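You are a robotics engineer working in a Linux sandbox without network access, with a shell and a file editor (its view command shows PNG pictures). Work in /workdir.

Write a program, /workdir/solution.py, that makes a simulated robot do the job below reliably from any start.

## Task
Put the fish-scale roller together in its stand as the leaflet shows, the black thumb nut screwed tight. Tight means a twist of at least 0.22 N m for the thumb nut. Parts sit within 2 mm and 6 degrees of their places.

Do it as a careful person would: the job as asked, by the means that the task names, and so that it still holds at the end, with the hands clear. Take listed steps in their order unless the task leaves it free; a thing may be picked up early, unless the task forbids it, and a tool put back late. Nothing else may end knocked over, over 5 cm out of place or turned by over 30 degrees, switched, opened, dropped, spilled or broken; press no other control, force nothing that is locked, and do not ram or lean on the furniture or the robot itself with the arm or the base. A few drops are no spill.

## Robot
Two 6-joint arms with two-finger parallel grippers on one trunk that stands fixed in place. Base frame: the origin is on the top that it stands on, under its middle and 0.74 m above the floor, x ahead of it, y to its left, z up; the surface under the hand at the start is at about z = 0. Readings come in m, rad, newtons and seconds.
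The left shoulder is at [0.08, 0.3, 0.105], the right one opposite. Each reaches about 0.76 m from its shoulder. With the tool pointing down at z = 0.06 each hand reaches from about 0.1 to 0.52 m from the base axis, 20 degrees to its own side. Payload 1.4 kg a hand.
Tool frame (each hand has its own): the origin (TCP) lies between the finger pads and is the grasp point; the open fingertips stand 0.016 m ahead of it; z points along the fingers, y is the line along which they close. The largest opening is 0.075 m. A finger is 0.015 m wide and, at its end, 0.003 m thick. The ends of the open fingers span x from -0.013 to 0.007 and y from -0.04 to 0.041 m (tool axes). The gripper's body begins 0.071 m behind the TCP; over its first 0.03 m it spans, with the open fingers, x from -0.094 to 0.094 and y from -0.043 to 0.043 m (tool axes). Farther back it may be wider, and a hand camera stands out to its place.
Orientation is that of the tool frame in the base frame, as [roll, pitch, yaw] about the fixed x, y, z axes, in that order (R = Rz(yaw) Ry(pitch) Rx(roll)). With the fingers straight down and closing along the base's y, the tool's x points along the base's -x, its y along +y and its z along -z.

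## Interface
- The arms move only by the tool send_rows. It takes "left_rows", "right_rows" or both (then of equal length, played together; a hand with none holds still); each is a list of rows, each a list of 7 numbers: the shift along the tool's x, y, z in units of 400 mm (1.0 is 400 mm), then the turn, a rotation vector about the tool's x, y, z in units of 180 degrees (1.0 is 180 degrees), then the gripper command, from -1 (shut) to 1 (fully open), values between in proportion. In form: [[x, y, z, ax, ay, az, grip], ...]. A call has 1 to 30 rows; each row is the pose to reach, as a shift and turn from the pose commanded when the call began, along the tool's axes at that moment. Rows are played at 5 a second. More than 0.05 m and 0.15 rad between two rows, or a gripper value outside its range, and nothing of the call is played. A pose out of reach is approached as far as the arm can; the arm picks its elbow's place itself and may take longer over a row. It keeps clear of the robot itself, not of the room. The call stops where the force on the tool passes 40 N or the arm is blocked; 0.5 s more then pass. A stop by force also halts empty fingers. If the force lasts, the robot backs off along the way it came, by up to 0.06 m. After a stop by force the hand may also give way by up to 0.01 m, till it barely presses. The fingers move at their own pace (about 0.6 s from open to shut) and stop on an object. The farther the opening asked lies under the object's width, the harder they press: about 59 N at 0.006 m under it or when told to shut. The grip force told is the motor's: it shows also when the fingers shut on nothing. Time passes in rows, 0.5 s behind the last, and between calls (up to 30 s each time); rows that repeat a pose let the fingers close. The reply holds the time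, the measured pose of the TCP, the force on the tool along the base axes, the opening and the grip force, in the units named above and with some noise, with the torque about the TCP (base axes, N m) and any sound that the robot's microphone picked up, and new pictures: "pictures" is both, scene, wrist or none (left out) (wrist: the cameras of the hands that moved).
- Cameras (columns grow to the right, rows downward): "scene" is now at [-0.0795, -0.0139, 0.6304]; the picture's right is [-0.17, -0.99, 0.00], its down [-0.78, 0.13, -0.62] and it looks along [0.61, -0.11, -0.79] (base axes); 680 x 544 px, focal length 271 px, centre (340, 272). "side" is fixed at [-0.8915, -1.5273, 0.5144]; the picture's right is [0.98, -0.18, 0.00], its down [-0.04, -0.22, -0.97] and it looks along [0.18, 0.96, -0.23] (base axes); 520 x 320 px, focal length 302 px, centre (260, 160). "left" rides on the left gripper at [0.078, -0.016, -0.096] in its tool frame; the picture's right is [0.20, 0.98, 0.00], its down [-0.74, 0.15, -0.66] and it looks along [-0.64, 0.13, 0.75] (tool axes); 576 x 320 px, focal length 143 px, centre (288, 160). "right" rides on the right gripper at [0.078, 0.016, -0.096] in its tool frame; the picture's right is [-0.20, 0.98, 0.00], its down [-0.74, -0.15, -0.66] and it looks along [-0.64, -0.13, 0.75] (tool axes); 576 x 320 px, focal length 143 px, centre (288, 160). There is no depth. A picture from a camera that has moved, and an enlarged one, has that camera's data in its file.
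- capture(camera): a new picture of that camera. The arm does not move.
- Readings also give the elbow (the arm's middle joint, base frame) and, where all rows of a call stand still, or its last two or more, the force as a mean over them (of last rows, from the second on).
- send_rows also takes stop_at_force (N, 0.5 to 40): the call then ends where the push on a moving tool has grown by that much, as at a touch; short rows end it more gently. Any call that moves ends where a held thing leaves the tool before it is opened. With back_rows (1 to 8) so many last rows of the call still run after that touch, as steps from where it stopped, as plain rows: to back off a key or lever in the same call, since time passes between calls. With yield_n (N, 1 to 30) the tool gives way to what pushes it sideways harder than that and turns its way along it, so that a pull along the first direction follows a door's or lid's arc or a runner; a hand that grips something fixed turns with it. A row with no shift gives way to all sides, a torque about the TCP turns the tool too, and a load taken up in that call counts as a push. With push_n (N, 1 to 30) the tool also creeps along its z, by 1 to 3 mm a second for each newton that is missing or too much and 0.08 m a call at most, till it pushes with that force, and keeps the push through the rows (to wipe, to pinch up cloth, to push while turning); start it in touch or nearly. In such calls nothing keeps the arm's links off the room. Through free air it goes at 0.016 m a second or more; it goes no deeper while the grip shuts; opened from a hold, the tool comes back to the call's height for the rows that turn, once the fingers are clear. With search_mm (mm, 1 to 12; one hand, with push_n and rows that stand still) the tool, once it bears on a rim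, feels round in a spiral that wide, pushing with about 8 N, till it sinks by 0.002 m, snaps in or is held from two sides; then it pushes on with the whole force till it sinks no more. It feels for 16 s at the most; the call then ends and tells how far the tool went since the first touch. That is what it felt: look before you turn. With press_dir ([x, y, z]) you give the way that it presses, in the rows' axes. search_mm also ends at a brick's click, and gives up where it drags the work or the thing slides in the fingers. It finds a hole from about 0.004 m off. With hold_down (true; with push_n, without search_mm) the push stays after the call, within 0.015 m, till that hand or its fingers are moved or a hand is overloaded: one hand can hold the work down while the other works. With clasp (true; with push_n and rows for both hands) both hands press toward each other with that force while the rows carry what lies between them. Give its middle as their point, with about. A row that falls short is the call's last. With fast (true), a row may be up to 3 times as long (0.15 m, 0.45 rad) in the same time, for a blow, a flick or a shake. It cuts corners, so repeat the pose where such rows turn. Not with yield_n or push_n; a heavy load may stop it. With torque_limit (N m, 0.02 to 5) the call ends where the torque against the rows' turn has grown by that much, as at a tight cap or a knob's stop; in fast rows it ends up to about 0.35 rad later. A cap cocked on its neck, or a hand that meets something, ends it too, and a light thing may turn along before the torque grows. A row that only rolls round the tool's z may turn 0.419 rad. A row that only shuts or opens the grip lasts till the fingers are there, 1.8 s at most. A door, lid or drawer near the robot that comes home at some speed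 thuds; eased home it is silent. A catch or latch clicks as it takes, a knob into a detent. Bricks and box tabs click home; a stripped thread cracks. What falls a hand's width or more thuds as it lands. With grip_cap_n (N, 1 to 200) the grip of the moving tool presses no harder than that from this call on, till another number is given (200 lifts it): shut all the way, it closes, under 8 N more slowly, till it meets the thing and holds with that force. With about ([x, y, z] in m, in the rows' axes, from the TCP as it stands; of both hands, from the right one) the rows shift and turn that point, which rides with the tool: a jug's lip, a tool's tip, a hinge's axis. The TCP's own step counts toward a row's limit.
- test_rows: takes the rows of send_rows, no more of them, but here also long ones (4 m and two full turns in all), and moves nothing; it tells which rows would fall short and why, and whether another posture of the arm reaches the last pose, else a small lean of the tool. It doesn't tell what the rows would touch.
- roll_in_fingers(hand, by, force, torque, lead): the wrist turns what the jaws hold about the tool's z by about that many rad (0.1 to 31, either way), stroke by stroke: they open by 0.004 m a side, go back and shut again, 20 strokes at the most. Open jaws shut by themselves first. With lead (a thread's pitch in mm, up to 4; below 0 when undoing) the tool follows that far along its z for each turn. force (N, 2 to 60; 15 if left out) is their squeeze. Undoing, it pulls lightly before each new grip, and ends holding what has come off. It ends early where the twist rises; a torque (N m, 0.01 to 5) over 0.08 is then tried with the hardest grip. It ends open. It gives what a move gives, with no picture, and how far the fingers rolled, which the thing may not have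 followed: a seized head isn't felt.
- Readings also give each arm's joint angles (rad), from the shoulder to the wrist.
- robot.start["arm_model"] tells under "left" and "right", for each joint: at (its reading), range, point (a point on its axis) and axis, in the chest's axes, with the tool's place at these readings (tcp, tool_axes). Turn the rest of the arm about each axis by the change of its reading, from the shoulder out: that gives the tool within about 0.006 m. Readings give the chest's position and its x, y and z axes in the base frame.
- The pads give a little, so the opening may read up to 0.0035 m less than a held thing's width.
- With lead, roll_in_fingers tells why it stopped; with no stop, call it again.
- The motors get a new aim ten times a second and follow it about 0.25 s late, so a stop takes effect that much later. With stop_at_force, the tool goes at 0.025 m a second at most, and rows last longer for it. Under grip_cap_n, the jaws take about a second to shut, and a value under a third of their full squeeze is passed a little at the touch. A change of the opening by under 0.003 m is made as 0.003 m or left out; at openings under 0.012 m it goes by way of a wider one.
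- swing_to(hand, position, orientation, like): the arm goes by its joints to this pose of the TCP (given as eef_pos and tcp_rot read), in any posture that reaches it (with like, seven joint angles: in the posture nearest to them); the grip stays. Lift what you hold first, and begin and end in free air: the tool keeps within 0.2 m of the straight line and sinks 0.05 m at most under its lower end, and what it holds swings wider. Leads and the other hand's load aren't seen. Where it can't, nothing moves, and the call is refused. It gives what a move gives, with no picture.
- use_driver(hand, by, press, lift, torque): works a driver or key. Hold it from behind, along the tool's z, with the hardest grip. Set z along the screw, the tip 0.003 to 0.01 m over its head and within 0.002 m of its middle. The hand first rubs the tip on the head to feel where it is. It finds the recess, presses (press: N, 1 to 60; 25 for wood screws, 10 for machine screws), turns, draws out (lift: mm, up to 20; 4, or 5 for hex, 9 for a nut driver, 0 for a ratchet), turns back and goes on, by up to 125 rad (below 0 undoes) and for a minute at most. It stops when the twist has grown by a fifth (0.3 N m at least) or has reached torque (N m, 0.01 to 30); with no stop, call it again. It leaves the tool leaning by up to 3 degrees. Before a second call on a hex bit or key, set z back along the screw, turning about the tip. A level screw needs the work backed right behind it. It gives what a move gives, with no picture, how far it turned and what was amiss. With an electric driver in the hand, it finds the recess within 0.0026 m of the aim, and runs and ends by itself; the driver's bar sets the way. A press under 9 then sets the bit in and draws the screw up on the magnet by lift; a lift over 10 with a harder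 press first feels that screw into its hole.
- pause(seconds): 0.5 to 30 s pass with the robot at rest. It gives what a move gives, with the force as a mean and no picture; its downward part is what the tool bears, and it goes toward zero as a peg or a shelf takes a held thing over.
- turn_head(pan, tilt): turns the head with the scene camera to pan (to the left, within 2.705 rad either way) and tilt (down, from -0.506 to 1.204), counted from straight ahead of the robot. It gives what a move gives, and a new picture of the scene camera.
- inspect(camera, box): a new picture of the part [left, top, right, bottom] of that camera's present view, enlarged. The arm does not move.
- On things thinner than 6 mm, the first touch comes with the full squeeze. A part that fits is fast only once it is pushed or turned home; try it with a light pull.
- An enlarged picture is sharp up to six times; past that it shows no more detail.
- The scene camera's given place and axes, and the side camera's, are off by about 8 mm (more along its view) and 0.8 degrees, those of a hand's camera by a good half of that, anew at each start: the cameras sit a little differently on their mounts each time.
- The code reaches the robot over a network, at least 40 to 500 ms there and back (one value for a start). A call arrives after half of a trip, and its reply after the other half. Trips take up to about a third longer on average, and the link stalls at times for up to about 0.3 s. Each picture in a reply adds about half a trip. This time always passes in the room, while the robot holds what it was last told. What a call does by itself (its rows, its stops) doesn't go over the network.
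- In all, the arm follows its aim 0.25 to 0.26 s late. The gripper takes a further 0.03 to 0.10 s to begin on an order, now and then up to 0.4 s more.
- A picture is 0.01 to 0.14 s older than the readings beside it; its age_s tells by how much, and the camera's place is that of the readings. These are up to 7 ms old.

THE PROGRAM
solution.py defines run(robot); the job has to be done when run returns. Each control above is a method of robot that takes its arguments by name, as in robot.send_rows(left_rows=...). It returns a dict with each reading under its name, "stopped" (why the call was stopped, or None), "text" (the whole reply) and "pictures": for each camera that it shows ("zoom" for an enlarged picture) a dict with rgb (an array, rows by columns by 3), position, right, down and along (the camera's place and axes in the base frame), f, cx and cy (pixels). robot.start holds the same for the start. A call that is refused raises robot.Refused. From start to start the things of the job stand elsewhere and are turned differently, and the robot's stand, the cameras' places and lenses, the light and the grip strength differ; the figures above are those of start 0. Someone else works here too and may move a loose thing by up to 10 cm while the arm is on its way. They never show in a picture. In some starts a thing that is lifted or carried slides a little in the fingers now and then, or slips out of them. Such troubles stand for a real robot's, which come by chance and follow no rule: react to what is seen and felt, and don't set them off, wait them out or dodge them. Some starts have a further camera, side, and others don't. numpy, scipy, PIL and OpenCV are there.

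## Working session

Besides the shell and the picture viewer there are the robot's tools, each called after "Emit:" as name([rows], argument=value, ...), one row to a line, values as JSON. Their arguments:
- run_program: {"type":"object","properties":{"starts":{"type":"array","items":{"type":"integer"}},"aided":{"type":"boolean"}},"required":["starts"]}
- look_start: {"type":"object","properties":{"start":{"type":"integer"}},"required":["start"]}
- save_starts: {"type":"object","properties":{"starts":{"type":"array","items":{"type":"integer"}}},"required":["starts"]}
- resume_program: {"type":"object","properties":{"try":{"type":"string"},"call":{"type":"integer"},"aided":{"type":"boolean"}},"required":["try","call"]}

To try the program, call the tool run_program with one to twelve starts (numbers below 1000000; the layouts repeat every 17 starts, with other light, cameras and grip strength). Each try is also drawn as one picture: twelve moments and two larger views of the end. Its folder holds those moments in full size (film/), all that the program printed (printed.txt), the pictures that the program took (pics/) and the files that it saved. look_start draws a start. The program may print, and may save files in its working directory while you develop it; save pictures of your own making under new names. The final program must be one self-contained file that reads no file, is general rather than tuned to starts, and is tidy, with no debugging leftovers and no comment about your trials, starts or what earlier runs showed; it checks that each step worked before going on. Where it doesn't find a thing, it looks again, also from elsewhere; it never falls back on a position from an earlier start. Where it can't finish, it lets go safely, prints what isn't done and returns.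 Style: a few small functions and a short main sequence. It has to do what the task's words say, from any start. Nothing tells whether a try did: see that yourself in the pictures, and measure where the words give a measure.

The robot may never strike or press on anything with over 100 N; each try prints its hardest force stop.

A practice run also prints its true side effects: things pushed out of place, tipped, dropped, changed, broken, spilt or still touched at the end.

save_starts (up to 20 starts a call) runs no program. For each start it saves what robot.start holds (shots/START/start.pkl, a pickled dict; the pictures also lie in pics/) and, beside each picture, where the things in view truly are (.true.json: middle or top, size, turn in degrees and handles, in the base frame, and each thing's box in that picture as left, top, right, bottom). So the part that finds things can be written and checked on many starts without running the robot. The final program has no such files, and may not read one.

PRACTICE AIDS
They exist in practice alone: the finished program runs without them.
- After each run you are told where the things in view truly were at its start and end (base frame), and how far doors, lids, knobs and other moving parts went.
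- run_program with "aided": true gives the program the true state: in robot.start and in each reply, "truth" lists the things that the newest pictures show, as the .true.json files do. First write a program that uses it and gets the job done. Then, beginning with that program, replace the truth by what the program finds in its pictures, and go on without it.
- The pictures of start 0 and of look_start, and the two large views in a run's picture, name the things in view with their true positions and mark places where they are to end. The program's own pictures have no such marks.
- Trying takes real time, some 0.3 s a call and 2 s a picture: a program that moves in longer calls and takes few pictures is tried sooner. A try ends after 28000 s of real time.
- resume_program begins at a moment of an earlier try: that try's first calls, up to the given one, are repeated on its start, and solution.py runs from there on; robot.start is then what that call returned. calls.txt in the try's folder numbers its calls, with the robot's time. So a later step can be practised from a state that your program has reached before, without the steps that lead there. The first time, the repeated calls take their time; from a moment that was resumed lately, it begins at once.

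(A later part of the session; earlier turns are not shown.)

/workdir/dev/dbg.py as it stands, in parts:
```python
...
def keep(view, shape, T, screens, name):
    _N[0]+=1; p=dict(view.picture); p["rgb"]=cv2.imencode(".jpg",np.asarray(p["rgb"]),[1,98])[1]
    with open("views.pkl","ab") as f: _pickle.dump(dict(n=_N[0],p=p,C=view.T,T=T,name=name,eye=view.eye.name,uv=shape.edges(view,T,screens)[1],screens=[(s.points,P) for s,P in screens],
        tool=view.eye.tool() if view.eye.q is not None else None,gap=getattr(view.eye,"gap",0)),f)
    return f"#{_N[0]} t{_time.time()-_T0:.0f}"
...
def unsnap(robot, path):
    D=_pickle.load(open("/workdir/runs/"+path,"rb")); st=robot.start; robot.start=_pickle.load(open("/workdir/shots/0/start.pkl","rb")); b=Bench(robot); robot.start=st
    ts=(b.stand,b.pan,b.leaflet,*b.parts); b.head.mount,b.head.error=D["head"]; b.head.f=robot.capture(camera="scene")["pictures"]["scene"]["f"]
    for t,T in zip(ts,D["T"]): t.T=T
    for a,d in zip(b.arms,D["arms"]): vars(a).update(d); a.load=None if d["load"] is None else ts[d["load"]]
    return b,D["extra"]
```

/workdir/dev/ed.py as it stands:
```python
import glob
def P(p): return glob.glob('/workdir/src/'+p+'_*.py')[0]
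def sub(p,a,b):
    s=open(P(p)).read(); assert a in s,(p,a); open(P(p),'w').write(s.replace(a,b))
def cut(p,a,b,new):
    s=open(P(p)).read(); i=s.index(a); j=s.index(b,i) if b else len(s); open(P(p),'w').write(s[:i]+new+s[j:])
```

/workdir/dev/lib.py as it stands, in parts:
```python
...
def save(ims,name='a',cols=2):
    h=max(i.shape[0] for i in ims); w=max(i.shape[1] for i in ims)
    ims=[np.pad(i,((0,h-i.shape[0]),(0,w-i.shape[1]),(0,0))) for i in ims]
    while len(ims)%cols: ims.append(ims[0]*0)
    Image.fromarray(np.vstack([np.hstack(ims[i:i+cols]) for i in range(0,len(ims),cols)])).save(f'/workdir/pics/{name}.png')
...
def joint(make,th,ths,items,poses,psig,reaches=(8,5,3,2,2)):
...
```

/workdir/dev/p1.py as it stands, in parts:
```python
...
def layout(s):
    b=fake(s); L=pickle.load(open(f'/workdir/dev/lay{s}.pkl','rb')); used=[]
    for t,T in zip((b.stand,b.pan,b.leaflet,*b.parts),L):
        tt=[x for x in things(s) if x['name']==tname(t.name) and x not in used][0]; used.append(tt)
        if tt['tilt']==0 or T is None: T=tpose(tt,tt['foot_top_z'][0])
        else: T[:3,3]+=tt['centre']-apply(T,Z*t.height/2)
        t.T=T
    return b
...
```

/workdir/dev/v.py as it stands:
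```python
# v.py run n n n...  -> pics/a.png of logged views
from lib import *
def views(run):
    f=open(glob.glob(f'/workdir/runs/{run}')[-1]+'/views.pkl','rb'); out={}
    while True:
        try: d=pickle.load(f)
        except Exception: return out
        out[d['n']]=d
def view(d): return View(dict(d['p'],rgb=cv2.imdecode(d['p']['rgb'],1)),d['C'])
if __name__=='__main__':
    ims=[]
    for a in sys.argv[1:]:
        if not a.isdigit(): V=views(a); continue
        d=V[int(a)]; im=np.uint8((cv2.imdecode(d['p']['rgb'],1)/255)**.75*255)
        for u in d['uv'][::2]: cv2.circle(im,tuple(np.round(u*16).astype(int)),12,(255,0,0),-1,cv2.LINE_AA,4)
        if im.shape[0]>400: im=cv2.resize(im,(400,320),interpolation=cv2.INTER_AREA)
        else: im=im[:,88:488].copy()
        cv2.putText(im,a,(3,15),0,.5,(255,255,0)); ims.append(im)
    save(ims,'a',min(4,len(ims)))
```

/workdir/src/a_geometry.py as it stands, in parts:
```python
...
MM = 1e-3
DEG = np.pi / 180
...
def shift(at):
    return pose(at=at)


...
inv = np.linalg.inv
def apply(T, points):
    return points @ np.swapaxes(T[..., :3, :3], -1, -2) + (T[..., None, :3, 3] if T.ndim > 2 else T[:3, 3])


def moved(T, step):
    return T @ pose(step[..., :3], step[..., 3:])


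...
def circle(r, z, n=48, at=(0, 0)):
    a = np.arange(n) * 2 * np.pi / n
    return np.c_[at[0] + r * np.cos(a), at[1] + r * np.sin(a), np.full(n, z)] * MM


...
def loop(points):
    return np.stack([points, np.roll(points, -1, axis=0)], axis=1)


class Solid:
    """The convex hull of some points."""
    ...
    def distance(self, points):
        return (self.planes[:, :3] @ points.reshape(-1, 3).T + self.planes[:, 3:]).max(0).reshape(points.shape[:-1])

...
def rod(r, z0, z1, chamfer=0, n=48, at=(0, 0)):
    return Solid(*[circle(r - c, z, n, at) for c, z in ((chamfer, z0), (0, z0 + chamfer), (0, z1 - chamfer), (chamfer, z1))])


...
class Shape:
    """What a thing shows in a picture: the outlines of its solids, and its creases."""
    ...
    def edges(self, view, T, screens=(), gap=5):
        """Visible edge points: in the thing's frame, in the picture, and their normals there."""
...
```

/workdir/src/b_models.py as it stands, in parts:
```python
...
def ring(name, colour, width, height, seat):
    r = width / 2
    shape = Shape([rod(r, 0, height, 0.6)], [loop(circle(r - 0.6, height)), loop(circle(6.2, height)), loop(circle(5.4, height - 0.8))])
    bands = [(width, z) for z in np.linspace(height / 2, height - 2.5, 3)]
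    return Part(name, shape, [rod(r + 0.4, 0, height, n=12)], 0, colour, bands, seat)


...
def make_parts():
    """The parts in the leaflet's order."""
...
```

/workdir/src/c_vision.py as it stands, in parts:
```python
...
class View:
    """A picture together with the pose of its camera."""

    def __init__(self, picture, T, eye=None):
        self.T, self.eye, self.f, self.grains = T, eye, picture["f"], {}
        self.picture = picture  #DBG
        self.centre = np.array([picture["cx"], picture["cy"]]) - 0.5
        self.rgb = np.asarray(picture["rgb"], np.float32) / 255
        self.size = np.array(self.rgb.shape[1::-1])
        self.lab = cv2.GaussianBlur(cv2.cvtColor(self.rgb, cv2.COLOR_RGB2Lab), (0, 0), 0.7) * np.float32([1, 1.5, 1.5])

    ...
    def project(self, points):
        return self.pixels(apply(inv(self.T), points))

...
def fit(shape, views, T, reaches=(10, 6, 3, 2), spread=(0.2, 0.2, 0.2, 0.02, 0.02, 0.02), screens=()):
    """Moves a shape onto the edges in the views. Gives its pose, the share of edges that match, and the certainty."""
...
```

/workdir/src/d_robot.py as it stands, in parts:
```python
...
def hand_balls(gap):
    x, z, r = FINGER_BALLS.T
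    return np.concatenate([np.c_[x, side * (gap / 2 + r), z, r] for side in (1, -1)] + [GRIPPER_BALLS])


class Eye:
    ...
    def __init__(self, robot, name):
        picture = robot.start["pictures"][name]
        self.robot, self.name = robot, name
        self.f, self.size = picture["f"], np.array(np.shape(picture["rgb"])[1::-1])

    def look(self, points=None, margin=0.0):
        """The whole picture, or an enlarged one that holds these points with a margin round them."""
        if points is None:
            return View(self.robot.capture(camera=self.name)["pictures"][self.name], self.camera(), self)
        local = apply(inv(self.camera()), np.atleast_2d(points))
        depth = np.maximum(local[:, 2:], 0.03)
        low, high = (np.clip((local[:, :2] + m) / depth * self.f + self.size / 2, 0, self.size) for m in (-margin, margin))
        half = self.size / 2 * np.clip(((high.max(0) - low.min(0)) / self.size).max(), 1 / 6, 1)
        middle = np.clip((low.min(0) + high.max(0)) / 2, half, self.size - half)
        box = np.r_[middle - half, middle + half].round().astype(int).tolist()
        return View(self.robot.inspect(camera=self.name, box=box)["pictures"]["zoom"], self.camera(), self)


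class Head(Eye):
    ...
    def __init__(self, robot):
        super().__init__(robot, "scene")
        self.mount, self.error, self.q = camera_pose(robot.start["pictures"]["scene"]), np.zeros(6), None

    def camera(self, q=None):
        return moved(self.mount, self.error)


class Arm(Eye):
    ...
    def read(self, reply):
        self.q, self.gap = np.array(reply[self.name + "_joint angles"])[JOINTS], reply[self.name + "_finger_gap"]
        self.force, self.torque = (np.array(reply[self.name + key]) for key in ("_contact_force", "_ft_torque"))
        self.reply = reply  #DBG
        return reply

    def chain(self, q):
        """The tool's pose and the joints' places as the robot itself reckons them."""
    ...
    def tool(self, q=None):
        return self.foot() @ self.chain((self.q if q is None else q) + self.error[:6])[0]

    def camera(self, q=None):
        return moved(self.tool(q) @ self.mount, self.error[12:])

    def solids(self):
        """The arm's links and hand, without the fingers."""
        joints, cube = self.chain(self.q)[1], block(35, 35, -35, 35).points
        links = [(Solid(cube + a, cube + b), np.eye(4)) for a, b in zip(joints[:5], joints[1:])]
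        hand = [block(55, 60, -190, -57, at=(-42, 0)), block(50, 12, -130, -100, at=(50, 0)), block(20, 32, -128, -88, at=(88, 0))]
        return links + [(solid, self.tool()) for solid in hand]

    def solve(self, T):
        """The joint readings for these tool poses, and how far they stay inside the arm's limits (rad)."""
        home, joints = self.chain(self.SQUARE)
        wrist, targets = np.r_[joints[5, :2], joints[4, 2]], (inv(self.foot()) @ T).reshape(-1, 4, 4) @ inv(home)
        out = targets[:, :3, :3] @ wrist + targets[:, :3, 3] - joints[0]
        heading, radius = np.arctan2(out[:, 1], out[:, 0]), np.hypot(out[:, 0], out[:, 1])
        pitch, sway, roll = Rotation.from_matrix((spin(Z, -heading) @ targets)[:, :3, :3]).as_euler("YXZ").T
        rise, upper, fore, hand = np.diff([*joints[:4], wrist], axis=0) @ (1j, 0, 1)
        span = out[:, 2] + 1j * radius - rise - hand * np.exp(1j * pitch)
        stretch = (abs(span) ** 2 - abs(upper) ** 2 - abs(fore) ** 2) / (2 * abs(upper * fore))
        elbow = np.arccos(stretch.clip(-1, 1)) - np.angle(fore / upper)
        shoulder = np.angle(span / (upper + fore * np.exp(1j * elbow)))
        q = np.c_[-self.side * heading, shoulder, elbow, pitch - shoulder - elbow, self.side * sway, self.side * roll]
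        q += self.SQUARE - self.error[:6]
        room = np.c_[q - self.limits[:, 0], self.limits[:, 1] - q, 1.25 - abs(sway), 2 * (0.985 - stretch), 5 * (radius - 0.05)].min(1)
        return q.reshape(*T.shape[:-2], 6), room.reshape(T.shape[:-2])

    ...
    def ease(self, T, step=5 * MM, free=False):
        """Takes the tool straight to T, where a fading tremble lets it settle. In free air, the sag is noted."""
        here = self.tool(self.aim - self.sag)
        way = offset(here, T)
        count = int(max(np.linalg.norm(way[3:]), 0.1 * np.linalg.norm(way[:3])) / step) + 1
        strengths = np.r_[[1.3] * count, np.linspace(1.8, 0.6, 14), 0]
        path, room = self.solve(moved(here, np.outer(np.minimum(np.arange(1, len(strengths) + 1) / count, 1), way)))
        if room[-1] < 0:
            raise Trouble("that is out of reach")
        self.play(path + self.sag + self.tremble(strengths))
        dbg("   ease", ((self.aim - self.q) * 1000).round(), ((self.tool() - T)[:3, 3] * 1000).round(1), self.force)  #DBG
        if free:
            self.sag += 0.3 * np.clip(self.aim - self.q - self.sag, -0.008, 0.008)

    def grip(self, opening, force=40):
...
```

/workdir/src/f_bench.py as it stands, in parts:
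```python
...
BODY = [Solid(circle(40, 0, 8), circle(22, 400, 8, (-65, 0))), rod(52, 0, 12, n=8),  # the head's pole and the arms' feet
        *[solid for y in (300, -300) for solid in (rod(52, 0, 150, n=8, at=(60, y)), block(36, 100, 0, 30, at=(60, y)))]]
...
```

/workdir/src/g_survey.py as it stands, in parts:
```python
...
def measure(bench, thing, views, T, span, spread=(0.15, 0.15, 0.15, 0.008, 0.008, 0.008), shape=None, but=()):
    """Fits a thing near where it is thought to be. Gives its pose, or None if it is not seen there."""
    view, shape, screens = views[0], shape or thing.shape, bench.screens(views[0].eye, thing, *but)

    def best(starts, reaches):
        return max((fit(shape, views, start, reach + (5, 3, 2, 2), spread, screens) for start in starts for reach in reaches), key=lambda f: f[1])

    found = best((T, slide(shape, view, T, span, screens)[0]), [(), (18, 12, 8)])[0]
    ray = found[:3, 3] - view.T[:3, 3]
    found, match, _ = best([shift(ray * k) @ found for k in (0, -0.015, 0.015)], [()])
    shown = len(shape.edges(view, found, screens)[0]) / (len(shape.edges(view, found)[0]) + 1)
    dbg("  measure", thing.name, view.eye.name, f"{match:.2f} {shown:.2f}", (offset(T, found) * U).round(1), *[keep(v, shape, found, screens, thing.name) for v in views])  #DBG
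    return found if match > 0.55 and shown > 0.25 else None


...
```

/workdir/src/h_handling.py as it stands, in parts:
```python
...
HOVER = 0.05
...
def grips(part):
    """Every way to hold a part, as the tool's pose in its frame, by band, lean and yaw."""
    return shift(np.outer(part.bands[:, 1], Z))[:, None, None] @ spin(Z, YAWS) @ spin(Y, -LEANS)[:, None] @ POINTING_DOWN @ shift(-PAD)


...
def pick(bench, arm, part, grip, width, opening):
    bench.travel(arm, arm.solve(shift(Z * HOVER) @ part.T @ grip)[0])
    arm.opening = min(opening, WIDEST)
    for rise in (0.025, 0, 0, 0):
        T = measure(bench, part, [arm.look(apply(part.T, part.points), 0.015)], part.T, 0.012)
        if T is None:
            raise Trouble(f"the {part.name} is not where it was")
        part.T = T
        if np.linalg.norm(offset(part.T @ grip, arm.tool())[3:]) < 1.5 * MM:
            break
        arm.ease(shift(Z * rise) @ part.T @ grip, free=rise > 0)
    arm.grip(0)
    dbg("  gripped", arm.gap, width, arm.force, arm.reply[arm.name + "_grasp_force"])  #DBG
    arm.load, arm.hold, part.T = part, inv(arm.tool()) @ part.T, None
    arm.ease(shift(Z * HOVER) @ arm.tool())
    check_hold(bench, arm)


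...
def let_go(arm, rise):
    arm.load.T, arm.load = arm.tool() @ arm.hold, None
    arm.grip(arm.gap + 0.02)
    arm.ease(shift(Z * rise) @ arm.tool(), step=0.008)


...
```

```bash
cd /workdir; grep -v -e '^sight' -e '^search' runs/020_start11/dbg.txt | cut -c1-130 | sed -n '/gripped 0.0308/,/plan lower/p' | head -42; cd dev; python3 v.py '020*6' 46 47 38 39 '020*11' 60 61 62 63
```

```text
  gripped 0.0308 0.032 [-0.4  1.6  0.2] 35.8
   ease [ -1.  -2.  -9. -12.  -9.   5.] [-1.7 -1.1 -4.4] [-2.   0.1 -3.2]
  measure handle right 0.91 0.95 [ 0.1 -2.4 -0.5 -0.3 -0.3  0.2] #8 t120
  measure handle right 0.96 0.95 [-0.1  0.1 -0.5 -0.  -0.2 -0. ] #9 t125
  measure stand right 0.96 0.84 [ 0.1  0.4 -0.3 -6.4  4.6 -0.8] #10 t126 #11 t126
  line up [-2.11 -0.95  0.46  9.55 -4.63  3.72] [-2.1 -7.7 -2.5]
   ease [ -1.  -5.  -3. -12.  -0.  -3.] [-0.7 -1.  -5.1] [ 0.7  0.8 -1.4]
  measure handle right 0.97 0.90 [ 0.4  0.   0.  -0.   0.5  0. ] #12 t129
  measure stand right 1.00 0.70 [ 0.  -0.2 -0.1  0.8 -0.7  1.2] #13 t130 #14 t130
  line up [-0.65 -0.26  0.14 -0.4  -2.69 -6.49] [ 0.7  0.8 -1.4]
   ease [ -1.  -6.  -7. -16.   0.  -1.] [-0.8 -2.1 -7. ] [-0.9 -2.1 -2. ]
  measure handle right 0.95 0.88 [-0.2  0.1  0.1 -0.1 -0.  -0. ] #15 t133
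  measure stand right 1.00 0.70 [ 0.   0.1 -0.2  0.  -1.3 -0.5] #16 t134 #17 t134
  line up [-1.3  -0.39  0.32 -0.2  -4.03 -6.66] [-0.9 -2.1 -2. ]
   ease [ -2.  -8.  -2. -22.   1.   1.] [-1.3 -1.2 -5. ] [ 0.6  0.  -0.1]
  measure handle right 0.95 0.89 [-0.   0.1 -0.1 -0.  -0.1  0. ] #18 t137
  measure stand right 1.00 0.74 [-0.2 -0.   0.1 -0.5  0.9  0. ] #19 t138 #20 t138
  line up [-1.12 -0.24  0.06  1.38 -2.88 -5.15] [ 0.6  0.  -0.1]
   ease [  1.  -9.  -7. -17.   4.   0.] [ 0.2 -1.8 -6.4] [ 0.1 -1.1 -2.1]
  measure handle right 0.94 0.89 [ 0.  0. -0. -0.  0. -0.] #21 t141
  measure stand right 1.00 0.73 [ 0.1  0.  -0.   0.3 -0.5 -0.3] #22 t142 #23 t142
  line up [-0.99 -0.42  0.13  1.16 -3.17 -6.19] [ 0.1 -1.1 -2.1]
   ease [  1. -10. -10. -12.   5.   0.] [-0.1 -1.  -5.2] [ 0.3  3.8 -1.3]
   ease [ -2.   2.  -1. -10.  -4.   4.] [0.3 0.2 7.3] [ 0.  -0.9  0.6]
  measure handle right 0.91 0.76 [ 0.4 -0.2  0.   0.  -0.1 -0. ] #24 t148
  lower 0.024 [ 1.1 -0.2 -0.2  0.2  1.2  7.4] [ 0.  -0.9  0.6]
   ease [  1. -18.  -3. -17.   4.  -1.] [ 0.4  0.1 -6.1] [ 1.   2.6 -0.6]
  measure handle right 0.95 0.95 [-0.2 -0.  -0.  -0.1 -0.2  0. ] #25 t152
  measure stand right 1.00 0.81 [ 0.1 -0.1  0.   0.2  1.4  0.9] #26 t153 #27 t153
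  line up [-1.06 -0.26 -0.04  1.77 -1.15 -5.03] [ 1.   2.6 -0.6]
   ease [  2.  -7.  -8. -12.   4.   1.] [ 1.  -1.  -0.9] [-0.3 -2.  -1.7]
  measure handle right 0.96 0.95 [ 0.1  0.   0.  -0.   0.1  0. ] #28 t156
  measure stand right 0.97 0.81 [ 0.   0.1 -0.1 -0.2 -1.  -0.1] #29 t157 #30 t157
  line up [-0.07 -0.16  0.08  0.48 -0.24 -0.79] [-0.3 -2.  -1.7]
   ease [  1.  -4.  -4. -15.   2.  -1.] [ 0.4 -0.4  1.8] [-0.4 -2.7 -1.8]
  measure handle right 0.95 0.74 [ 0.1  0.2 -0.  -0.1  0.2 -0. ] #31 t161
  lower 0.024 [ 0.1  0.2 -0.1  0.4  0.2  1.8] [-0.4 -2.7 -1.8]
   ease [ -1. -11. -10.  -8.   2.   3.] [-0.4 -0.2 -2.8] [-1.  -3.1 -2.5]
  measure handle right 0.96 0.66 [-0.2  0.1 -0.  -0.1 -0.2 -0.1] #32 t165
  lower 0.011 [-0.4 -0.1  0.1 -0.  -0.9 -2.9] [-1.  -3.1 -2.5]
   ease [  2.  -6.  -5. -12.   6.   1.] [0.3 0.3 1.4] [-0.2 -1.7 -2. ]
  measure handle right 0.93 0.63 [-0.2  0.1 -0.  -0.2 -0.4 -0.1] #33 t168
```

View /workdir/pics/a.png

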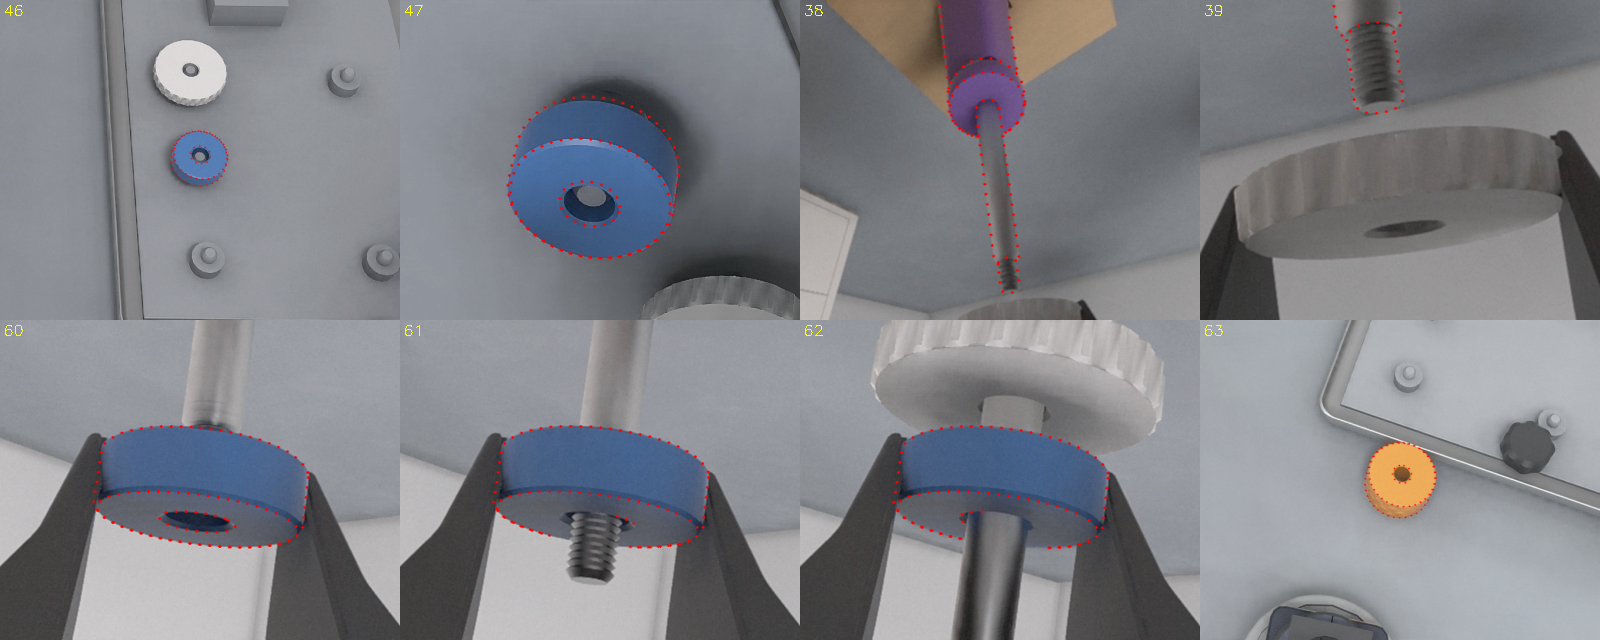

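```bash
cd /workdir/dev; cat > r1.py <<'E'
from lib import *
from v import views,view
def small(d,res=3500):
    p=dict(d['p']); rgb=cv2.imdecode(p['rgb'],1); k=res*apply(inv(d['C']),d['T'][:3,3])[2]/p['f']
    if k<1:
        n=round(32*k); k=n/32; rgb=cv2.resize(rgb,None,fx=k,fy=k,interpolation=cv2.INTER_AREA)
        for key in('f','cx','cy'): p[key]*=k
    return View(dict(p,rgb=rgb),d['C'])
if __name__=='__main__':
  D=[d for r in('020*6','020*11','014*6') for d in views(r).values() if d['eye']!='scene']
  for p in make_parts()[1:4]:
    ds=[d for d in D if d['name']==p.name]
    sc=lambda d:[(Solid(q),P) for q,P in d['screens'] if np.linalg.norm(P[:3,3]-d['tool'][:3,3])<.001]
    print(p.name,len(ds))
    for f in(view,small,lambda d:small(d,2500)): print(np.percentile([fit(p.shape,[f(d)],d['T'],(5,3,2,2),screens=sc(d))[1] for d in ds],[0,10,50,90]))
    h=p.height*1000
    def make(t):
        r,c,h,rt,r1=t
        return Shape([rod(r,0,h,c)],[loop(circle(rt,h)),loop(circle(r1,h))])
    ds=ds[::2]
    joint(make,[p.bands[0,0]*500,.6,h,p.bands[0,0]*500-.6,5.6],[.01,.5,.5,.5,.5],[(small(d),k,sc(d)) for k,d in enumerate(ds)],[d['T'] for d in ds],[.1]*3+[.005]*3,(4,3,3,2,2))
E
python3 r1.py
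```

```text
lower stitch disc 31
[0.65 0.74 0.84 0.92]
[0.72 0.8  0.89 0.95]
[0.77 0.84 0.9  0.97]
th [23.95, 0.78, 8.04, 23.18, 6.01] 
sd [0.01, 0.06, 0.03, 0.05, 0.05] 
inliers by group {0: 0.86, 1: 0.84, 2: 0.88}
narrow spacer 19
[0.57 0.76 0.91 0.97]
[0.6  0.82 0.94 0.98]
[0.65 0.81 0.95 0.98]
th [17.0, 0.64, 10.0, 16.34, 6.13] 
sd [0.01, 0.08, 0.05, 0.07, 0.07] 
inliers by group {0: 0.88, 1: 0.86, 2: 0.76}
scale drum 20
[0.58 0.68 0.88 0.98]
[0.64 0.78 0.91 1.  ]
[0.7  0.74 0.93 1.  ]
th [22.5, 0.54, 26.08, 21.98, 6.16] 
sd [0.01, 0.07, 0.07, 0.06, 0.06] 
inliers by group {0: 0.86, 1: 0.84, 2: 0.64}
```

```bash
cd /workdir/dev; python3 - <<'E'
from ed import *
sub('c','''    def __init__(self, picture, T, eye=None):
        self.T, self.eye, self.f, self.grains = T, eye, picture["f"], {}
        self.picture = picture  #DBG
        self.centre = np.array([picture["cx"], picture["cy"]]) - 0.5
        self.rgb = np.asarray(picture["rgb"], np.float32) / 255
''','''    def __init__(self, picture, T, eye=None, depth=1.0):
        scale = min(1, round(32 * depth / FINEST / picture["f"]) / 32)
        self.T, self.eye, self.f, self.grains = T, eye, picture["f"] * scale, {}
        self.picture, self.depth = picture, depth  #DBG
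        self.centre = np.array([picture["cx"], picture["cy"]]) * scale - 0.5
        self.rgb = cv2.resize(np.asarray(picture["rgb"], np.float32) / 255, None, fx=scale, fy=scale, interpolation=cv2.INTER_AREA)
''')
sub('c','''pictures

def camera_pose''','''pictures

FINEST = 0.3 * MM  # pictures are shrunk till a pixel spans at least this


def camera_pose''')
sub('d','["zoom"], self.camera(), self)','["zoom"], self.camera(), self, depth.mean())')
sub('b',', loop(circle(5.4, height - 0.8))]',']')
sub('g','match > 0.55 and','match > 0.5 and')
sub('d','''        path, room = self.solve(moved(here, np.outer(np.minimum(np.arange(1, len(strengths) + 1) / count, 1), way)))
''','''        path, room = self.solve(moved(here, np.outer(np.minimum(np.arange(1, len(strengths) + 1) / count, 1), way)), exact=True)
''')
sub('d','''            self.sag += 0.3 * np.clip(self.aim - self.q - self.sag, -0.008, 0.008)
''','''            miss = np.clip(path[-1] - self.q, -0.02, 0.02)
            self.sag += miss - 0.7 * miss.clip(-0.005, 0.005)
''')
sub('d','def solve(self, T):','def solve(self, T, exact=False):')
sub('d','''        home, joints = self.chain(self.SQUARE)
''','''        T = T @ inv(self.tool(self.solve(T)[0])) @ T if exact else T
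        home, joints = self.chain(self.SQUARE)
''')
sub('h','arm.ease(shift(Z * HOVER) @ arm.tool())','arm.ease(shift(Z * HOVER) @ arm.tool(), free=True)')
sub('h','step=0.008)','step=0.008, free=True)')
s=open('dbg.py').read().replace('uv=shape.edges(view,T,screens)[1]','depth=view.depth,uv=(shape.edges(view,T,screens)[1]+.5)*p["f"]/view.f-.5'); open('dbg.py','w').write(s)
s=open('v.py').read().replace("d['C'])","d['C'],None,d.get('depth',1))"); open('v.py','w').write(s)
E
cat p1.py all.sh; ./all.sh p1.py
```

```text
from s1 import *
lib.load_src('h'); from lib import *
def layout(s):
    b=fake(s); L=pickle.load(open(f'/workdir/dev/lay{s}.pkl','rb')); used=[]
    for t,T in zip((b.stand,b.pan,b.leaflet,*b.parts),L):
        tt=[x for x in things(s) if x['name']==tname(t.name) and x not in used][0]; used.append(tt)
        if tt['tilt']==0 or T is None: T=tpose(tt,tt['foot_top_z'][0])
        else: T[:3,3]+=tt['centre']-apply(T,Z*t.height/2)
        t.T=T
    return b
if __name__=='__main__':
  for s in map(int,sys.argv[1:]):
    b=layout(s); out=f'{s:2}'; t0=time.time()
    for p in b.parts:
        M=[]; lib.dbg=lambda *a:M.append(a[-1].split())
        c,arm,*_=plan(b,p); m=M[b.arms.index(arm)]
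        out+=f' | {arm.name[0]} {c:.1f} b{m[4]} l{m[6]}' if c<2.5 else f' | **{c:.1f} L{M[0][2].split("/")[1]} R{M[1][2].split("/")[1]}'
        p.T=b.stand.T@shift(Z*p.seat)
    print(out.replace(' b0',''),f't{time.time()-t0:.0f}',flush=True)
#!/bin/bash
cd /workdir/dev; export OMP_NUM_THREADS=1 OPENBLAS_NUM_THREADS=1
python3 $1 0 1 2 3 4 5 6 7 8 > o1 2>&1 & python3 $1 9 10 11 12 13 14 15 16 > o2 2>&1; wait; cat o1 o2
 0 | l 0.6 l60 | r 1.3 l50 | l 1.1 l20 | l 0.6 b1 l20 | l 1.0 l20 | l 0.4 l20 | l 1.1 b2 l40 t3
 1 | l 0.7 l60 | r 1.0 l40 | r 1.0 l30 | r 0.6 b1 l30 | r 1.2 b1 l20 | l 0.4 l20 | r 0.8 b1 l20 t4
 2 | **inf Linf R0.38 | r 1.0 l40 | l 1.2 l30 | l 1.4 b1 l50 | l 1.3 b2 l30 | l 0.5 l30 | l 0.9 b1 l30 t3
 3 | **inf Linf Rinf | r 0.9 l40 | l 1.1 l30 | r 0.4 l40 | l 1.2 b2 l20 | l 0.4 l20 | l 0.9 b1 l30 t3
 4 | l 0.6 l60 | r 0.9 l40 | l 1.1 l30 | r 0.5 l40 | l 1.2 b2 l30 | l 0.4 l20 | l 0.9 b2 l30 t4
 5 | r 0.6 l60 | r 0.9 l40 | r 1.1 l30 | r 0.6 b1 l30 | l 1.3 b2 l30 | l 0.4 l30 | r 1.1 b2 l30 t3
 6 | r 0.6 l60 | r 0.9 l40 | l 1.1 l30 | l 0.8 b1 l50 | l 0.8 l30 | l 0.4 l20 | l 0.9 b2 l30 t4
 7 | **inf Linf R0.18 | l 1.7 l30 | l 1.5 l30 | l 1.0 b1 l30 | l 1.4 b2 l30 | l 0.6 l30 | r 1.7 b2 l60 t3
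 8 | r 1.1 l80 | l 1.3 l30 | l 1.1 l30 | l 0.3 l20 | r 1.6 b2 l60 | l 0.4 l20 | l 0.8 b1 l20 t3
 9 | l 0.6 l60 | l 1.2 l30 | l 1.1 l30 | l 0.5 b1 l20 | l 1.4 b2 l20 | l 0.4 l20 | l 1.6 b2 l20 t3
10 | r 0.6 l60 | r 1.0 l40 | r 1.1 l30 | r 0.6 b1 l30 | r 1.1 b2 l30 | l 0.4 l20 | l 0.9 b1 l30 t4
11 | r 0.6 l60 | l 1.3 l30 | l 1.1 l30 | l 0.7 b1 l20 | l 1.6 l70 | l 0.4 l20 | l 0.9 b2 l30 t3
12 | r 0.6 l60 | r 0.9 l40 | l 1.1 l30 | l 0.6 l40 | l 1.2 b2 l30 | l 0.4 l20 | l 0.8 b1 l20 t4
13 | r 0.6 l60 | r 1.0 l40 | r 1.1 l30 | l 0.4 l20 | **inf Linf Rinf | l 0.4 l20 | l 0.8 b1 l20 t4
14 | r 0.6 l60 | r 1.0 l40 | l 1.1 l30 | l 0.4 l20 | r 1.4 b2 l30 | l 0.4 l20 | l 0.8 b1 l20 t4
15 | r 0.6 l60 | r 1.0 l40 | l 1.1 l30 | l 0.6 b1 l40 | **inf Linf R0.54 | l 0.4 l30 | l 0.8 b1 l20 t4
16 | **inf Linf Rinf | r 0.9 l40 | l 1.1 l30 | l 0.6 b1 l20 | l 1.1 b2 l20 | l 0.4 l20 | l 1.9 b2 l20 t4
```

```bash
cd /workdir/dev; cat > p2.py <<'E'
from p1 import *
ims=[]
for s,i in((3,0),(16,0),(2,0),(7,0),(13,4),(11,4),(15,4),(8,4)):
    b=layout(s); p=b.parts[i]; L=pickle.load(open(glob.glob(f'../runs/01[23]_start{s}/log.pkl')[0],'rb')); v=View(L['p'],camera_pose(L['p']))
    c=v.project(apply(p.T,Z*p.height/2)); im=cv2.getRectSubPix(v.rgb,(160,130),tuple(c)); im=np.uint8(cv2.resize(im,None,fx=2.5,fy=2.5,interpolation=cv2.INTER_CUBIC).clip(0,1)*255); cv2.putText(im,str(s),(3,15),0,.5,(255,0,0)); ims.append(im)
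    print(s,p.name,p.T[:3,3]*1000,p.T[:3,2])
save(ims,'a',4)
E
python3 p2.py
```

```text
3 handle [486.1   25.67  28.74] [ 0.97  0.16 -0.16]
16 handle [ 424.09 -100.71   28.74] [ 0.96 -0.22 -0.16]
2 handle [ 461.22 -136.24   31.09] [ 0.99 -0.01 -0.17]
7 handle [ 472.19 -169.67   29.11] [ 0.99  0.06 -0.16]
13 wide spacer [ 150. -283.    0.] [0. 0. 1.]
11 wide spacer [ 143.17 -197.38   10.84] [-0.27 -0.58  0.77]
15 wide spacer [ 193. -325.    0.] [0. 0. 1.]
8 wide spacer [ 238.61 -226.76   11.95] [0.05 0.47 0.88]
```

View /workdir/pics/a.png

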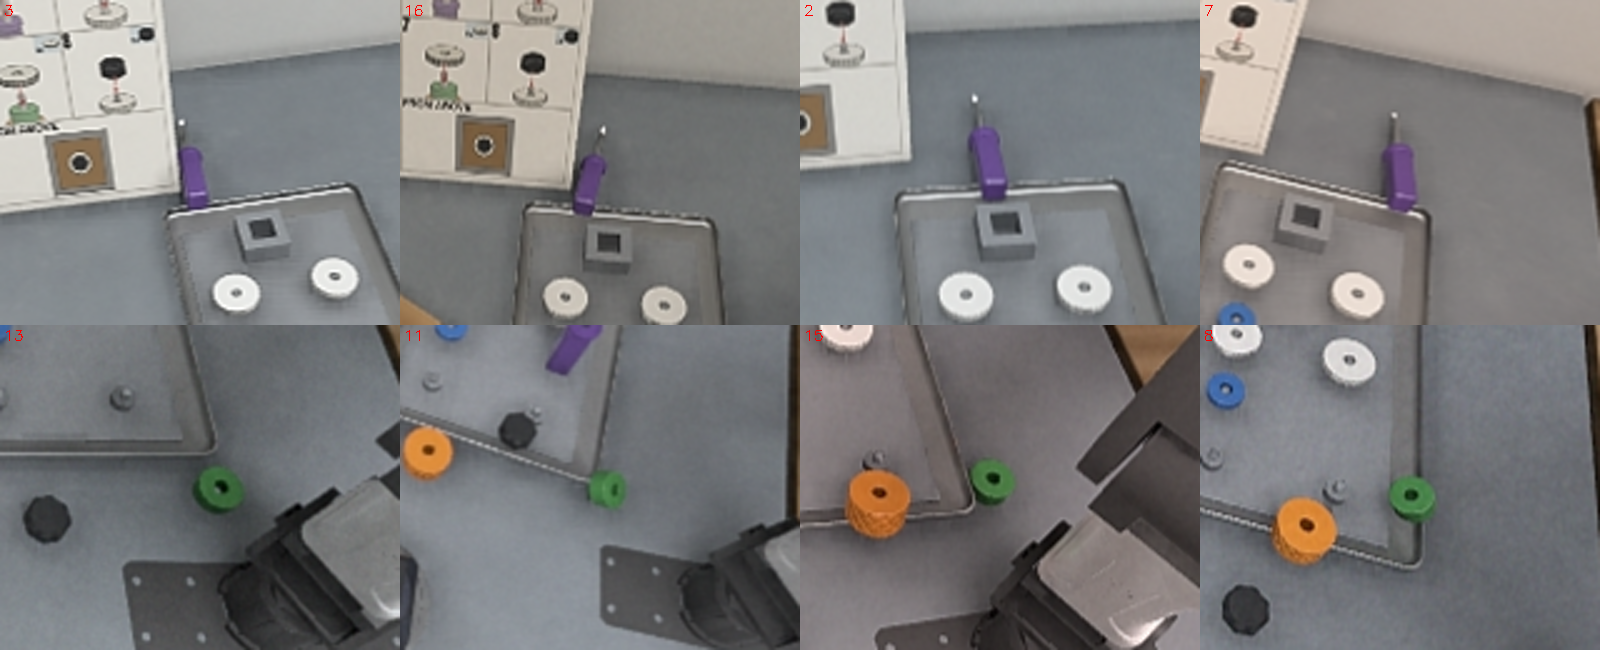

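```bash
cd /workdir/dev; cat > p2.py <<'E'
from p1 import *
lib.LEANS=LE=np.arange(-150,151,5)*DEG
for s,i in((3,0),(16,0),(13,4),(11,4),(15,4),(8,4)):
    b=layout(s); p=b.parts[i]
    if i==0: p.bands=np.r_[p.bands,np.array([(24,15),(24,35),(24,58)])*MM]
    for q in b.parts[:i]: q.T=b.stand.T@shift(Z*q.seat)
    for a in b.arms:
        G=p.T@grips(p); q,room=a.solve(G); room2=a.solve(shift(Z*.05)@G)[1]; ok=room>0
        if i==0: ok[4:,:,np.arange(36)%9>0]=False
        print(s,a.name,ok.sum(),end=': ')
        if not ok.any(): print(); continue
        risk=np.full(room.shape,99.)
        for k in range(len(G)):
            if ok[k].any(): risk[k][ok[k]]=b.risk(a,q[k][ok[k]],p.bands[k,0]+.012)
        c=risk+np.exp(-room.clip(0)/.06)
        for j in np.argsort(c.ravel())[:3]:
            j=np.unravel_index(j,c.shape); print(f'b{j[0]} l{LE[j[1]]/DEG:.0f} y{j[2]} room {room[j]:.2f} {room2[j]:.2f} risk {risk[j]:.2f}',(q[j]/DEG).round(),end=' | ')
        print()
print(a.limits.T/DEG)
E
python3 p2.py
```

```text
3 left 816: b5 l130 y0 room 0.68 0.41 risk 0.32 [ 34.  46.  64.  46. 110.  40.] | b5 l135 y0 room 0.84 0.65 risk 0.61 [ 35.  42.  72.  38. 114.  39.] | b5 l125 y0 room 0.45 0.17 risk 0.69 [ 33.  51.  54.  55. 106.  40.] | 
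3 right 696: b5 l130 y0 room 0.31 0.04 risk 0.32 [ 39.  55.  48.  50. 106.  25.] | b5 l135 y0 room 0.60 0.34 risk 0.61 [ 39.  49.  60.  39. 108.  24.] | b4 l130 y0 room 0.53 0.25 risk 0.95 [ 40.  49.  58.  46. 106.  26.] | 
16 left 731: b5 l130 y0 room 0.25 -0.03 risk 0.41 [ 49.  57.  44.  53. 107.  32.] | b5 l135 y0 room 0.51 0.25 risk 0.72 [ 50.  51.  57.  41. 110.  31.] | b4 l125 y0 room 0.18 -0.11 risk 0.91 [ 49.  58.  40.  60. 104.  33.] | 
16 right 843: b5 l130 y0 room 0.88 0.74 risk 0.41 [ 31.  26.  96.  35. 111.  39.] | b5 l125 y0 room 0.82 0.63 risk 0.42 [ 29.  29.  90.  41. 108.  39.] | b5 l135 y0 room 0.81 0.81 risk 0.72 [ 32.  23. 102.  28. 115.  39.] | 
13 left 516: b2 l45 y22 room 0.20 -0.03 risk 3.53 [ 73.  62.  42.  50.  52. -50.] | b2 l45 y23 room 0.51 0.28 risk 3.99 [ 75.  54.  57.  36.  58. -39.] | b2 l40 y22 room 0.01 -0.24 risk 3.57 [ 75.  69.  25.  62.  57. -51.] | 
13 right 2489: b2 l-25 y8 room 0.44 0.19 risk 5.22 [ 54.  -8. 147.  63. 103. -31.] | b1 l-25 y8 room 0.46 0.20 risk 6.01 [ 54.  -8. 147.  62. 103. -31.] | b2 l-25 y29 room 0.44 0.19 risk 6.31 [-31.  -8. 146.  63.  77.  30.] | 
11 left 545: b2 l70 y35 room 0.53 0.26 risk 0.50 [ 75.  49.  58.  57.  62. -43.] | b2 l70 y0 room 0.78 0.59 risk 0.52 [ 77.  42.  71.  44.  70. -35.] | b1 l70 y0 room 0.79 0.60 risk 0.57 [ 77.  41.  72.  43.  70. -35.] | 
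11 right 1775: b2 l-65 y16 room 0.32 0.11 risk 2.97 [ 41.  12. 127.  70.  81. -12.] | b2 l-65 y17 room 0.33 0.12 risk 3.20 [ 48.  10. 128.  69.  86. -10.] | b2 l-65 y15 room 0.30 0.09 risk 3.53 [ 34.  15. 127.  71.  75. -14.] | 
15 left 426: b2 l40 y22 room 0.06 -0.16 risk 1.66 [77. 67. 31. 42. 85. -6.] | b2 l40 y23 room 0.08 -0.15 risk 2.14 [78. 66. 33. 41. 92.  3.] | b2 l45 y20 room 0.15 -0.07 risk 2.86 [ 74.  64.  38.  37.  68. -23.] | 
15 right 2365: b2 l-30 y21 room 0.49 0.25 risk 0.60 [-51.   1. 142.  60.  70.  40.] | b2 l-15 y22 room 0.53 0.29 risk 0.61 [-39. -10. 143.  58.  79.  45.] | b2 l-20 y22 room 0.51 0.27 risk 0.62 [-42.  -6. 141.  59.  76.  42.] | 
8 left 1316: b2 l5 y16 room 0.70 0.43 risk 0.65 [ 68.  46.  64.  39.  75. -24.] | b2 l0 y16 room 0.42 0.14 risk 0.68 [ 69.  52.  53.  50.  78. -24.] | b2 l10 y16 room 0.95 0.72 risk 0.72 [ 67.  42.  74.  30.  73. -23.] | 
8 right 2084: b2 l5 y34 room 0.41 0.21 risk 0.55 [ 45.  11. 122.  64. 104. -37.] | b2 l0 y34 room 0.37 0.17 risk 0.55 [ 46.  16. 120.  67. 107. -35.] | b2 l-45 y16 room 0.46 0.41 risk 0.56 [ -4. -18. 146.  51.  73.  92.] | 
[[-148.  -88.    2.  -88.    2. -118.]
 [ 173.  118.  175.   88.  178.  118.]]
```

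```bash
cd /workdir/dev; cat > p3.py <<'E'
from p1 import *
lib.LEANS=LE=np.arange(-150,151,5)*DEG
b=layout(13); p=b.parts[4]
for q in b.parts[:4]: q.T=b.stand.T@shift(Z*q.seat)
def why(a,q,gap):
    B=hand_balls(gap); J=a.chain(q)[1]; C=np.r_[apply(a.tool(q),B[:,:3]),J[3:5]]; r=np.r_[B[:,3],.045,.045]; B=np.r_[B,np.zeros((2,4))]
    up=J[2]-J[1]; o=C-J[1]; D=[('upper',np.linalg.norm(o-np.clip(o@up/(up@up),0,1)[:,None]*up,axis=1)-.05)]+[(f'body{i}',s.distance(C)) for i,s in enumerate(BODY)]+[('table',C[:,2])]+[(f'thing{i}',s.distance(apply(inv(T),C))) for i,(s,T) in enumerate(b.solids())]
    return [(n,round((d-r).min()*1000),(B[(d-r).argmin(),:3]*1000).round().tolist()) for n,d in D if (d-r).min()<.006]
for a in b.arms:
    G=p.T@grips(p)[2]; q,room=a.solve(G); ok=room>0.05; risk=np.full(room.shape,99.); risk[ok]=b.risk(a,q[ok],.046)
    for l in range(len(LE)):
        y=risk[l].argmin()
        if risk[l,y]<25: print(a.name,round(LE[l]/DEG),y,round(risk[l,y],1),(q[l,y]/DEG).round(),why(a,q[l,y],.046))
print(a.chain(a.SQUARE)[1]*1000,a.chain(a.SQUARE)[0][:3,3]*1000)
E
python3 p3.py; python3 -c "
from lib import *
ims=[]
for f in ['../shots/13/pics/000_scene.png','../start0/pics/000_side.png']:
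    im=np.array(Image.open(f).convert('RGB')); ims.append(im)
a=cv2.resize(ims[0][300:520,340:620],None,fx=2.5,fy=2.5,interpolation=cv2.INTER_CUBIC); save([a,np.array(Image.open(sorted(glob.glob('../runs/020_start11/film/*'))[-2]).convert('RGB'))])"
```

```text
left 30 28 15.6 [82. 62. 36. 52. 94.  8.] [('body4', -20, [-55.0, -45.0, -75.0]), ('table', 3, [6.0, -24.0, 14.0]), ('thing2', 4, [-3.0, 24.0, 14.0]), ('thing4', 0, [-8.0, 25.0, 9.0]), ('thing7', 0, [-8.0, 25.0, 9.0]), ('thing20', 6, [6.0, -25.0, 9.0])]
left 35 24 14.1 [ 78.  60.  42.  48.  71. -30.] [('body4', -19, [-77.0, -45.0, -75.0]), ('table', 3, [6.0, 24.0, 14.0]), ('thing2', 4, [5.0, 26.0, 3.0]), ('thing4', -1, [5.0, 26.0, 3.0]), ('thing7', -1, [5.0, 26.0, 3.0]), ('thing20', 6, [6.0, 24.0, 14.0])]
left 40 23 4.9 [ 76.  59.  46.  46.  62. -40.] [('body4', -7, [-77.0, -45.0, -75.0]), ('table', 3, [6.0, 24.0, 14.0]), ('thing2', 4, [5.0, 26.0, 3.0]), ('thing4', 0, [5.0, 26.0, 3.0]), ('thing7', 0, [5.0, 26.0, 3.0]), ('thing20', 6, [6.0, 25.0, 9.0])]
left 45 22 3.5 [ 73.  62.  42.  50.  52. -50.] [('body4', 4, [-90.0, -27.0, -47.0]), ('table', 3, [6.0, 24.0, 14.0]), ('thing2', 3, [86.0, 14.0, -106.0]), ('thing4', 1, [5.0, 26.0, -4.0]), ('thing7', 1, [5.0, 26.0, -4.0]), ('thing20', 6, [6.0, -25.0, 9.0])]
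left 50 22 7.7 [ 72.  58.  51.  41.  48. -49.] [('table', -1, [86.0, 14.0, -106.0]), ('thing2', -9, [86.0, 14.0, -106.0]), ('thing4', 0, [5.0, 26.0, -4.0]), ('thing7', 0, [5.0, 26.0, -4.0]), ('thing20', 6, [-4.0, -26.0, 0.0])]
right -40 27 14.3 [-50.   5. 147.  63.  69.  27.] [('upper', -5, [86.0, -14.0, -106.0]), ('body4', 2, [-11.0, -45.0, -75.0]), ('body5', 3, [-55.0, -45.0, -75.0]), ('table', -6, [-90.0, -27.0, -47.0]), ('thing2', 3, [-12.0, 25.0, 3.0]), ('thing4', 0, [-4.0, 26.0, 0.0]), ('thing7', 0, [-4.0, 26.0, 0.0]), ('thing20', 5, [5.0, 26.0, 3.0])]
right -35 9 6.5 [ 64.   1. 147.  63. 108. -28.] [('upper', -4, [86.0, 14.0, -106.0]), ('body4', 5, [86.0, 14.0, -106.0]), ('body5', 2, [-55.0, 45.0, -75.0]), ('table', 3, [-90.0, -27.0, -47.0]), ('thing2', 4, [6.0, -24.0, 14.0]), ('thing4', 0, [6.0, -25.0, 9.0]), ('thing7', 0, [6.0, -25.0, 9.0]), ('thing20', 6, [5.0, 26.0, 3.0]), ('thing22', -1, [-77.0, 0.0, -75.0])]
right -30 28 7.0 [-39.  -5. 147.  63.  74.  30.] [('upper', -6, [-11.0, -45.0, -75.0]), ('table', 5, [-3.0, -24.0, 14.0]), ('thing2', 2, [-12.0, 25.0, 3.0]), ('thing4', -2, [-12.0, 25.0, 3.0]), ('thing7', -2, [-12.0, 25.0, 3.0]), ('thing20', 6, [5.0, -26.0, 3.0])]
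right -25 8 5.2 [ 54.  -8. 147.  63. 103. -31.] [('upper', -5, [-11.0, 45.0, -75.0]), ('body4', 3, [86.0, 14.0, -106.0]), ('table', 5, [-3.0, -24.0, 14.0]), ('thing2', 3, [-12.0, -25.0, 3.0]), ('thing4', 1, [6.0, -25.0, 9.0]), ('thing7', 0, [-12.0, -25.0, 3.0]), ('thing20', 6, [5.0, 26.0, 3.0])]
right -20 7 6.4 [ 46. -11. 146.  62. 100. -30.] [('upper', -6, [86.0, 14.0, -106.0]), ('body4', 0, [86.0, 14.0, -106.0]), ('table', 5, [-3.0, -24.0, 14.0]), ('thing2', 3, [-8.0, -25.0, 9.0]), ('thing4', 1, [-8.0, -25.0, 9.0]), ('thing7', -2, [-12.0, -25.0, 3.0]), ('thing20', 6, [5.0, -26.0, 3.0])]
right -15 7 6.4 [ 43. -17. 148.  62.  98. -33.] [('upper', -7, [-11.0, 45.0, -75.0]), ('body4', 2, [86.0, 14.0, -106.0]), ('table', 5, [-3.0, -24.0, 14.0]), ('thing2', 3, [-8.0, -25.0, 9.0]), ('thing4', 1, [-8.0, -25.0, 9.0]), ('thing7', -2, [-12.0, -25.0, 3.0]), ('thing20', 6, [5.0, -26.0, 3.0])]
right -10 30 6.9 [-17. -23. 149.  62.  84.  35.] [('upper', -11, [-11.0, -45.0, -75.0]), ('body4', 1, [86.0, -14.0, -106.0]), ('table', 5, [-3.0, -24.0, 14.0]), ('thing2', 4, [-8.0, 25.0, 9.0]), ('thing4', 5, [-12.0, 25.0, 3.0]), ('thing7', -1, [-12.0, 25.0, 3.0]), ('thing20', 6, [-3.0, 24.0, 14.0])]
right -5 31 7.1 [-10. -26. 150.  61.  87.  33.] [('upper', -10, [86.0, -14.0, -106.0]), ('body4', -7, [86.0, -14.0, -106.0]), ('table', 5, [-3.0, -24.0, 14.0]), ('thing2', 6, [-8.0, 25.0, 9.0]), ('thing7', 0, [-12.0, 25.0, 3.0]), ('thing20', 6, [5.0, -26.0, 3.0])]
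right 0 31 9.2 [ -6. -32. 151.  61.  90.  37.] [('upper', -15, [-11.0, -45.0, -75.0]), ('body4', -3, [86.0, -14.0, -106.0]), ('table', 5, [6.0, -24.0, 14.0]), ('thing2', 6, [-8.0, 25.0, 9.0]), ('thing7', 1, [-12.0, 25.0, 3.0]), ('thing20', 6, [-4.0, 26.0, 0.0])]
right 5 5 12.5 [ 21. -37. 152.  61.  87. -36.] [('upper', -16, [-11.0, 45.0, -75.0]), ('body4', -9, [86.0, 14.0, -106.0]), ('table', 5, [6.0, -24.0, 14.0]), ('thing2', 4, [-8.0, -25.0, 9.0]), ('thing4', 1, [-8.0, -25.0, 9.0]), ('thing7', 1, [-8.0, -25.0, 9.0]), ('thing20', 6, [-3.0, -24.0, 14.0])]
right 10 32 16.5 [  6. -43. 154.  61.  96.  38.] [('upper', -20, [-11.0, -45.0, -75.0]), ('body4', -11, [86.0, -14.0, -106.0]), ('table', 5, [6.0, 24.0, 14.0]), ('thing7', 4, [-12.0, 25.0, 3.0]), ('thing20', 6, [-3.0, -24.0, 14.0])]
right 15 33 21.8 [ 12. -49. 156.  61.  98.  34.] [('upper', -19, [50.0, 0.0, -116.0]), ('body4', -18, [86.0, -14.0, -106.0]), ('table', 4, [6.0, 24.0, 14.0]), ('thing20', 6, [-4.0, 26.0, 0.0])]
right 20 33 23.6 [ 18. -54. 157.  62. 103.  39.] [('upper', -23, [-11.0, -45.0, -75.0]), ('body4', -13, [86.0, -14.0, -106.0]), ('table', 4, [6.0, 24.0, 14.0]), ('thing20', 6, [-4.0, 26.0, 0.0])]
[[  59.9  -299.9    64.1 ]
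 [  79.9  -299.89  105.  ]
 [ 211.87 -299.83  333.65]
 [ 464.04 -299.86  328.22]
 [ 503.56 -299.91  254.21]
 [ 464.09 -299.96  218.9 ]] [ 420.12 -299.92   87.89]
```

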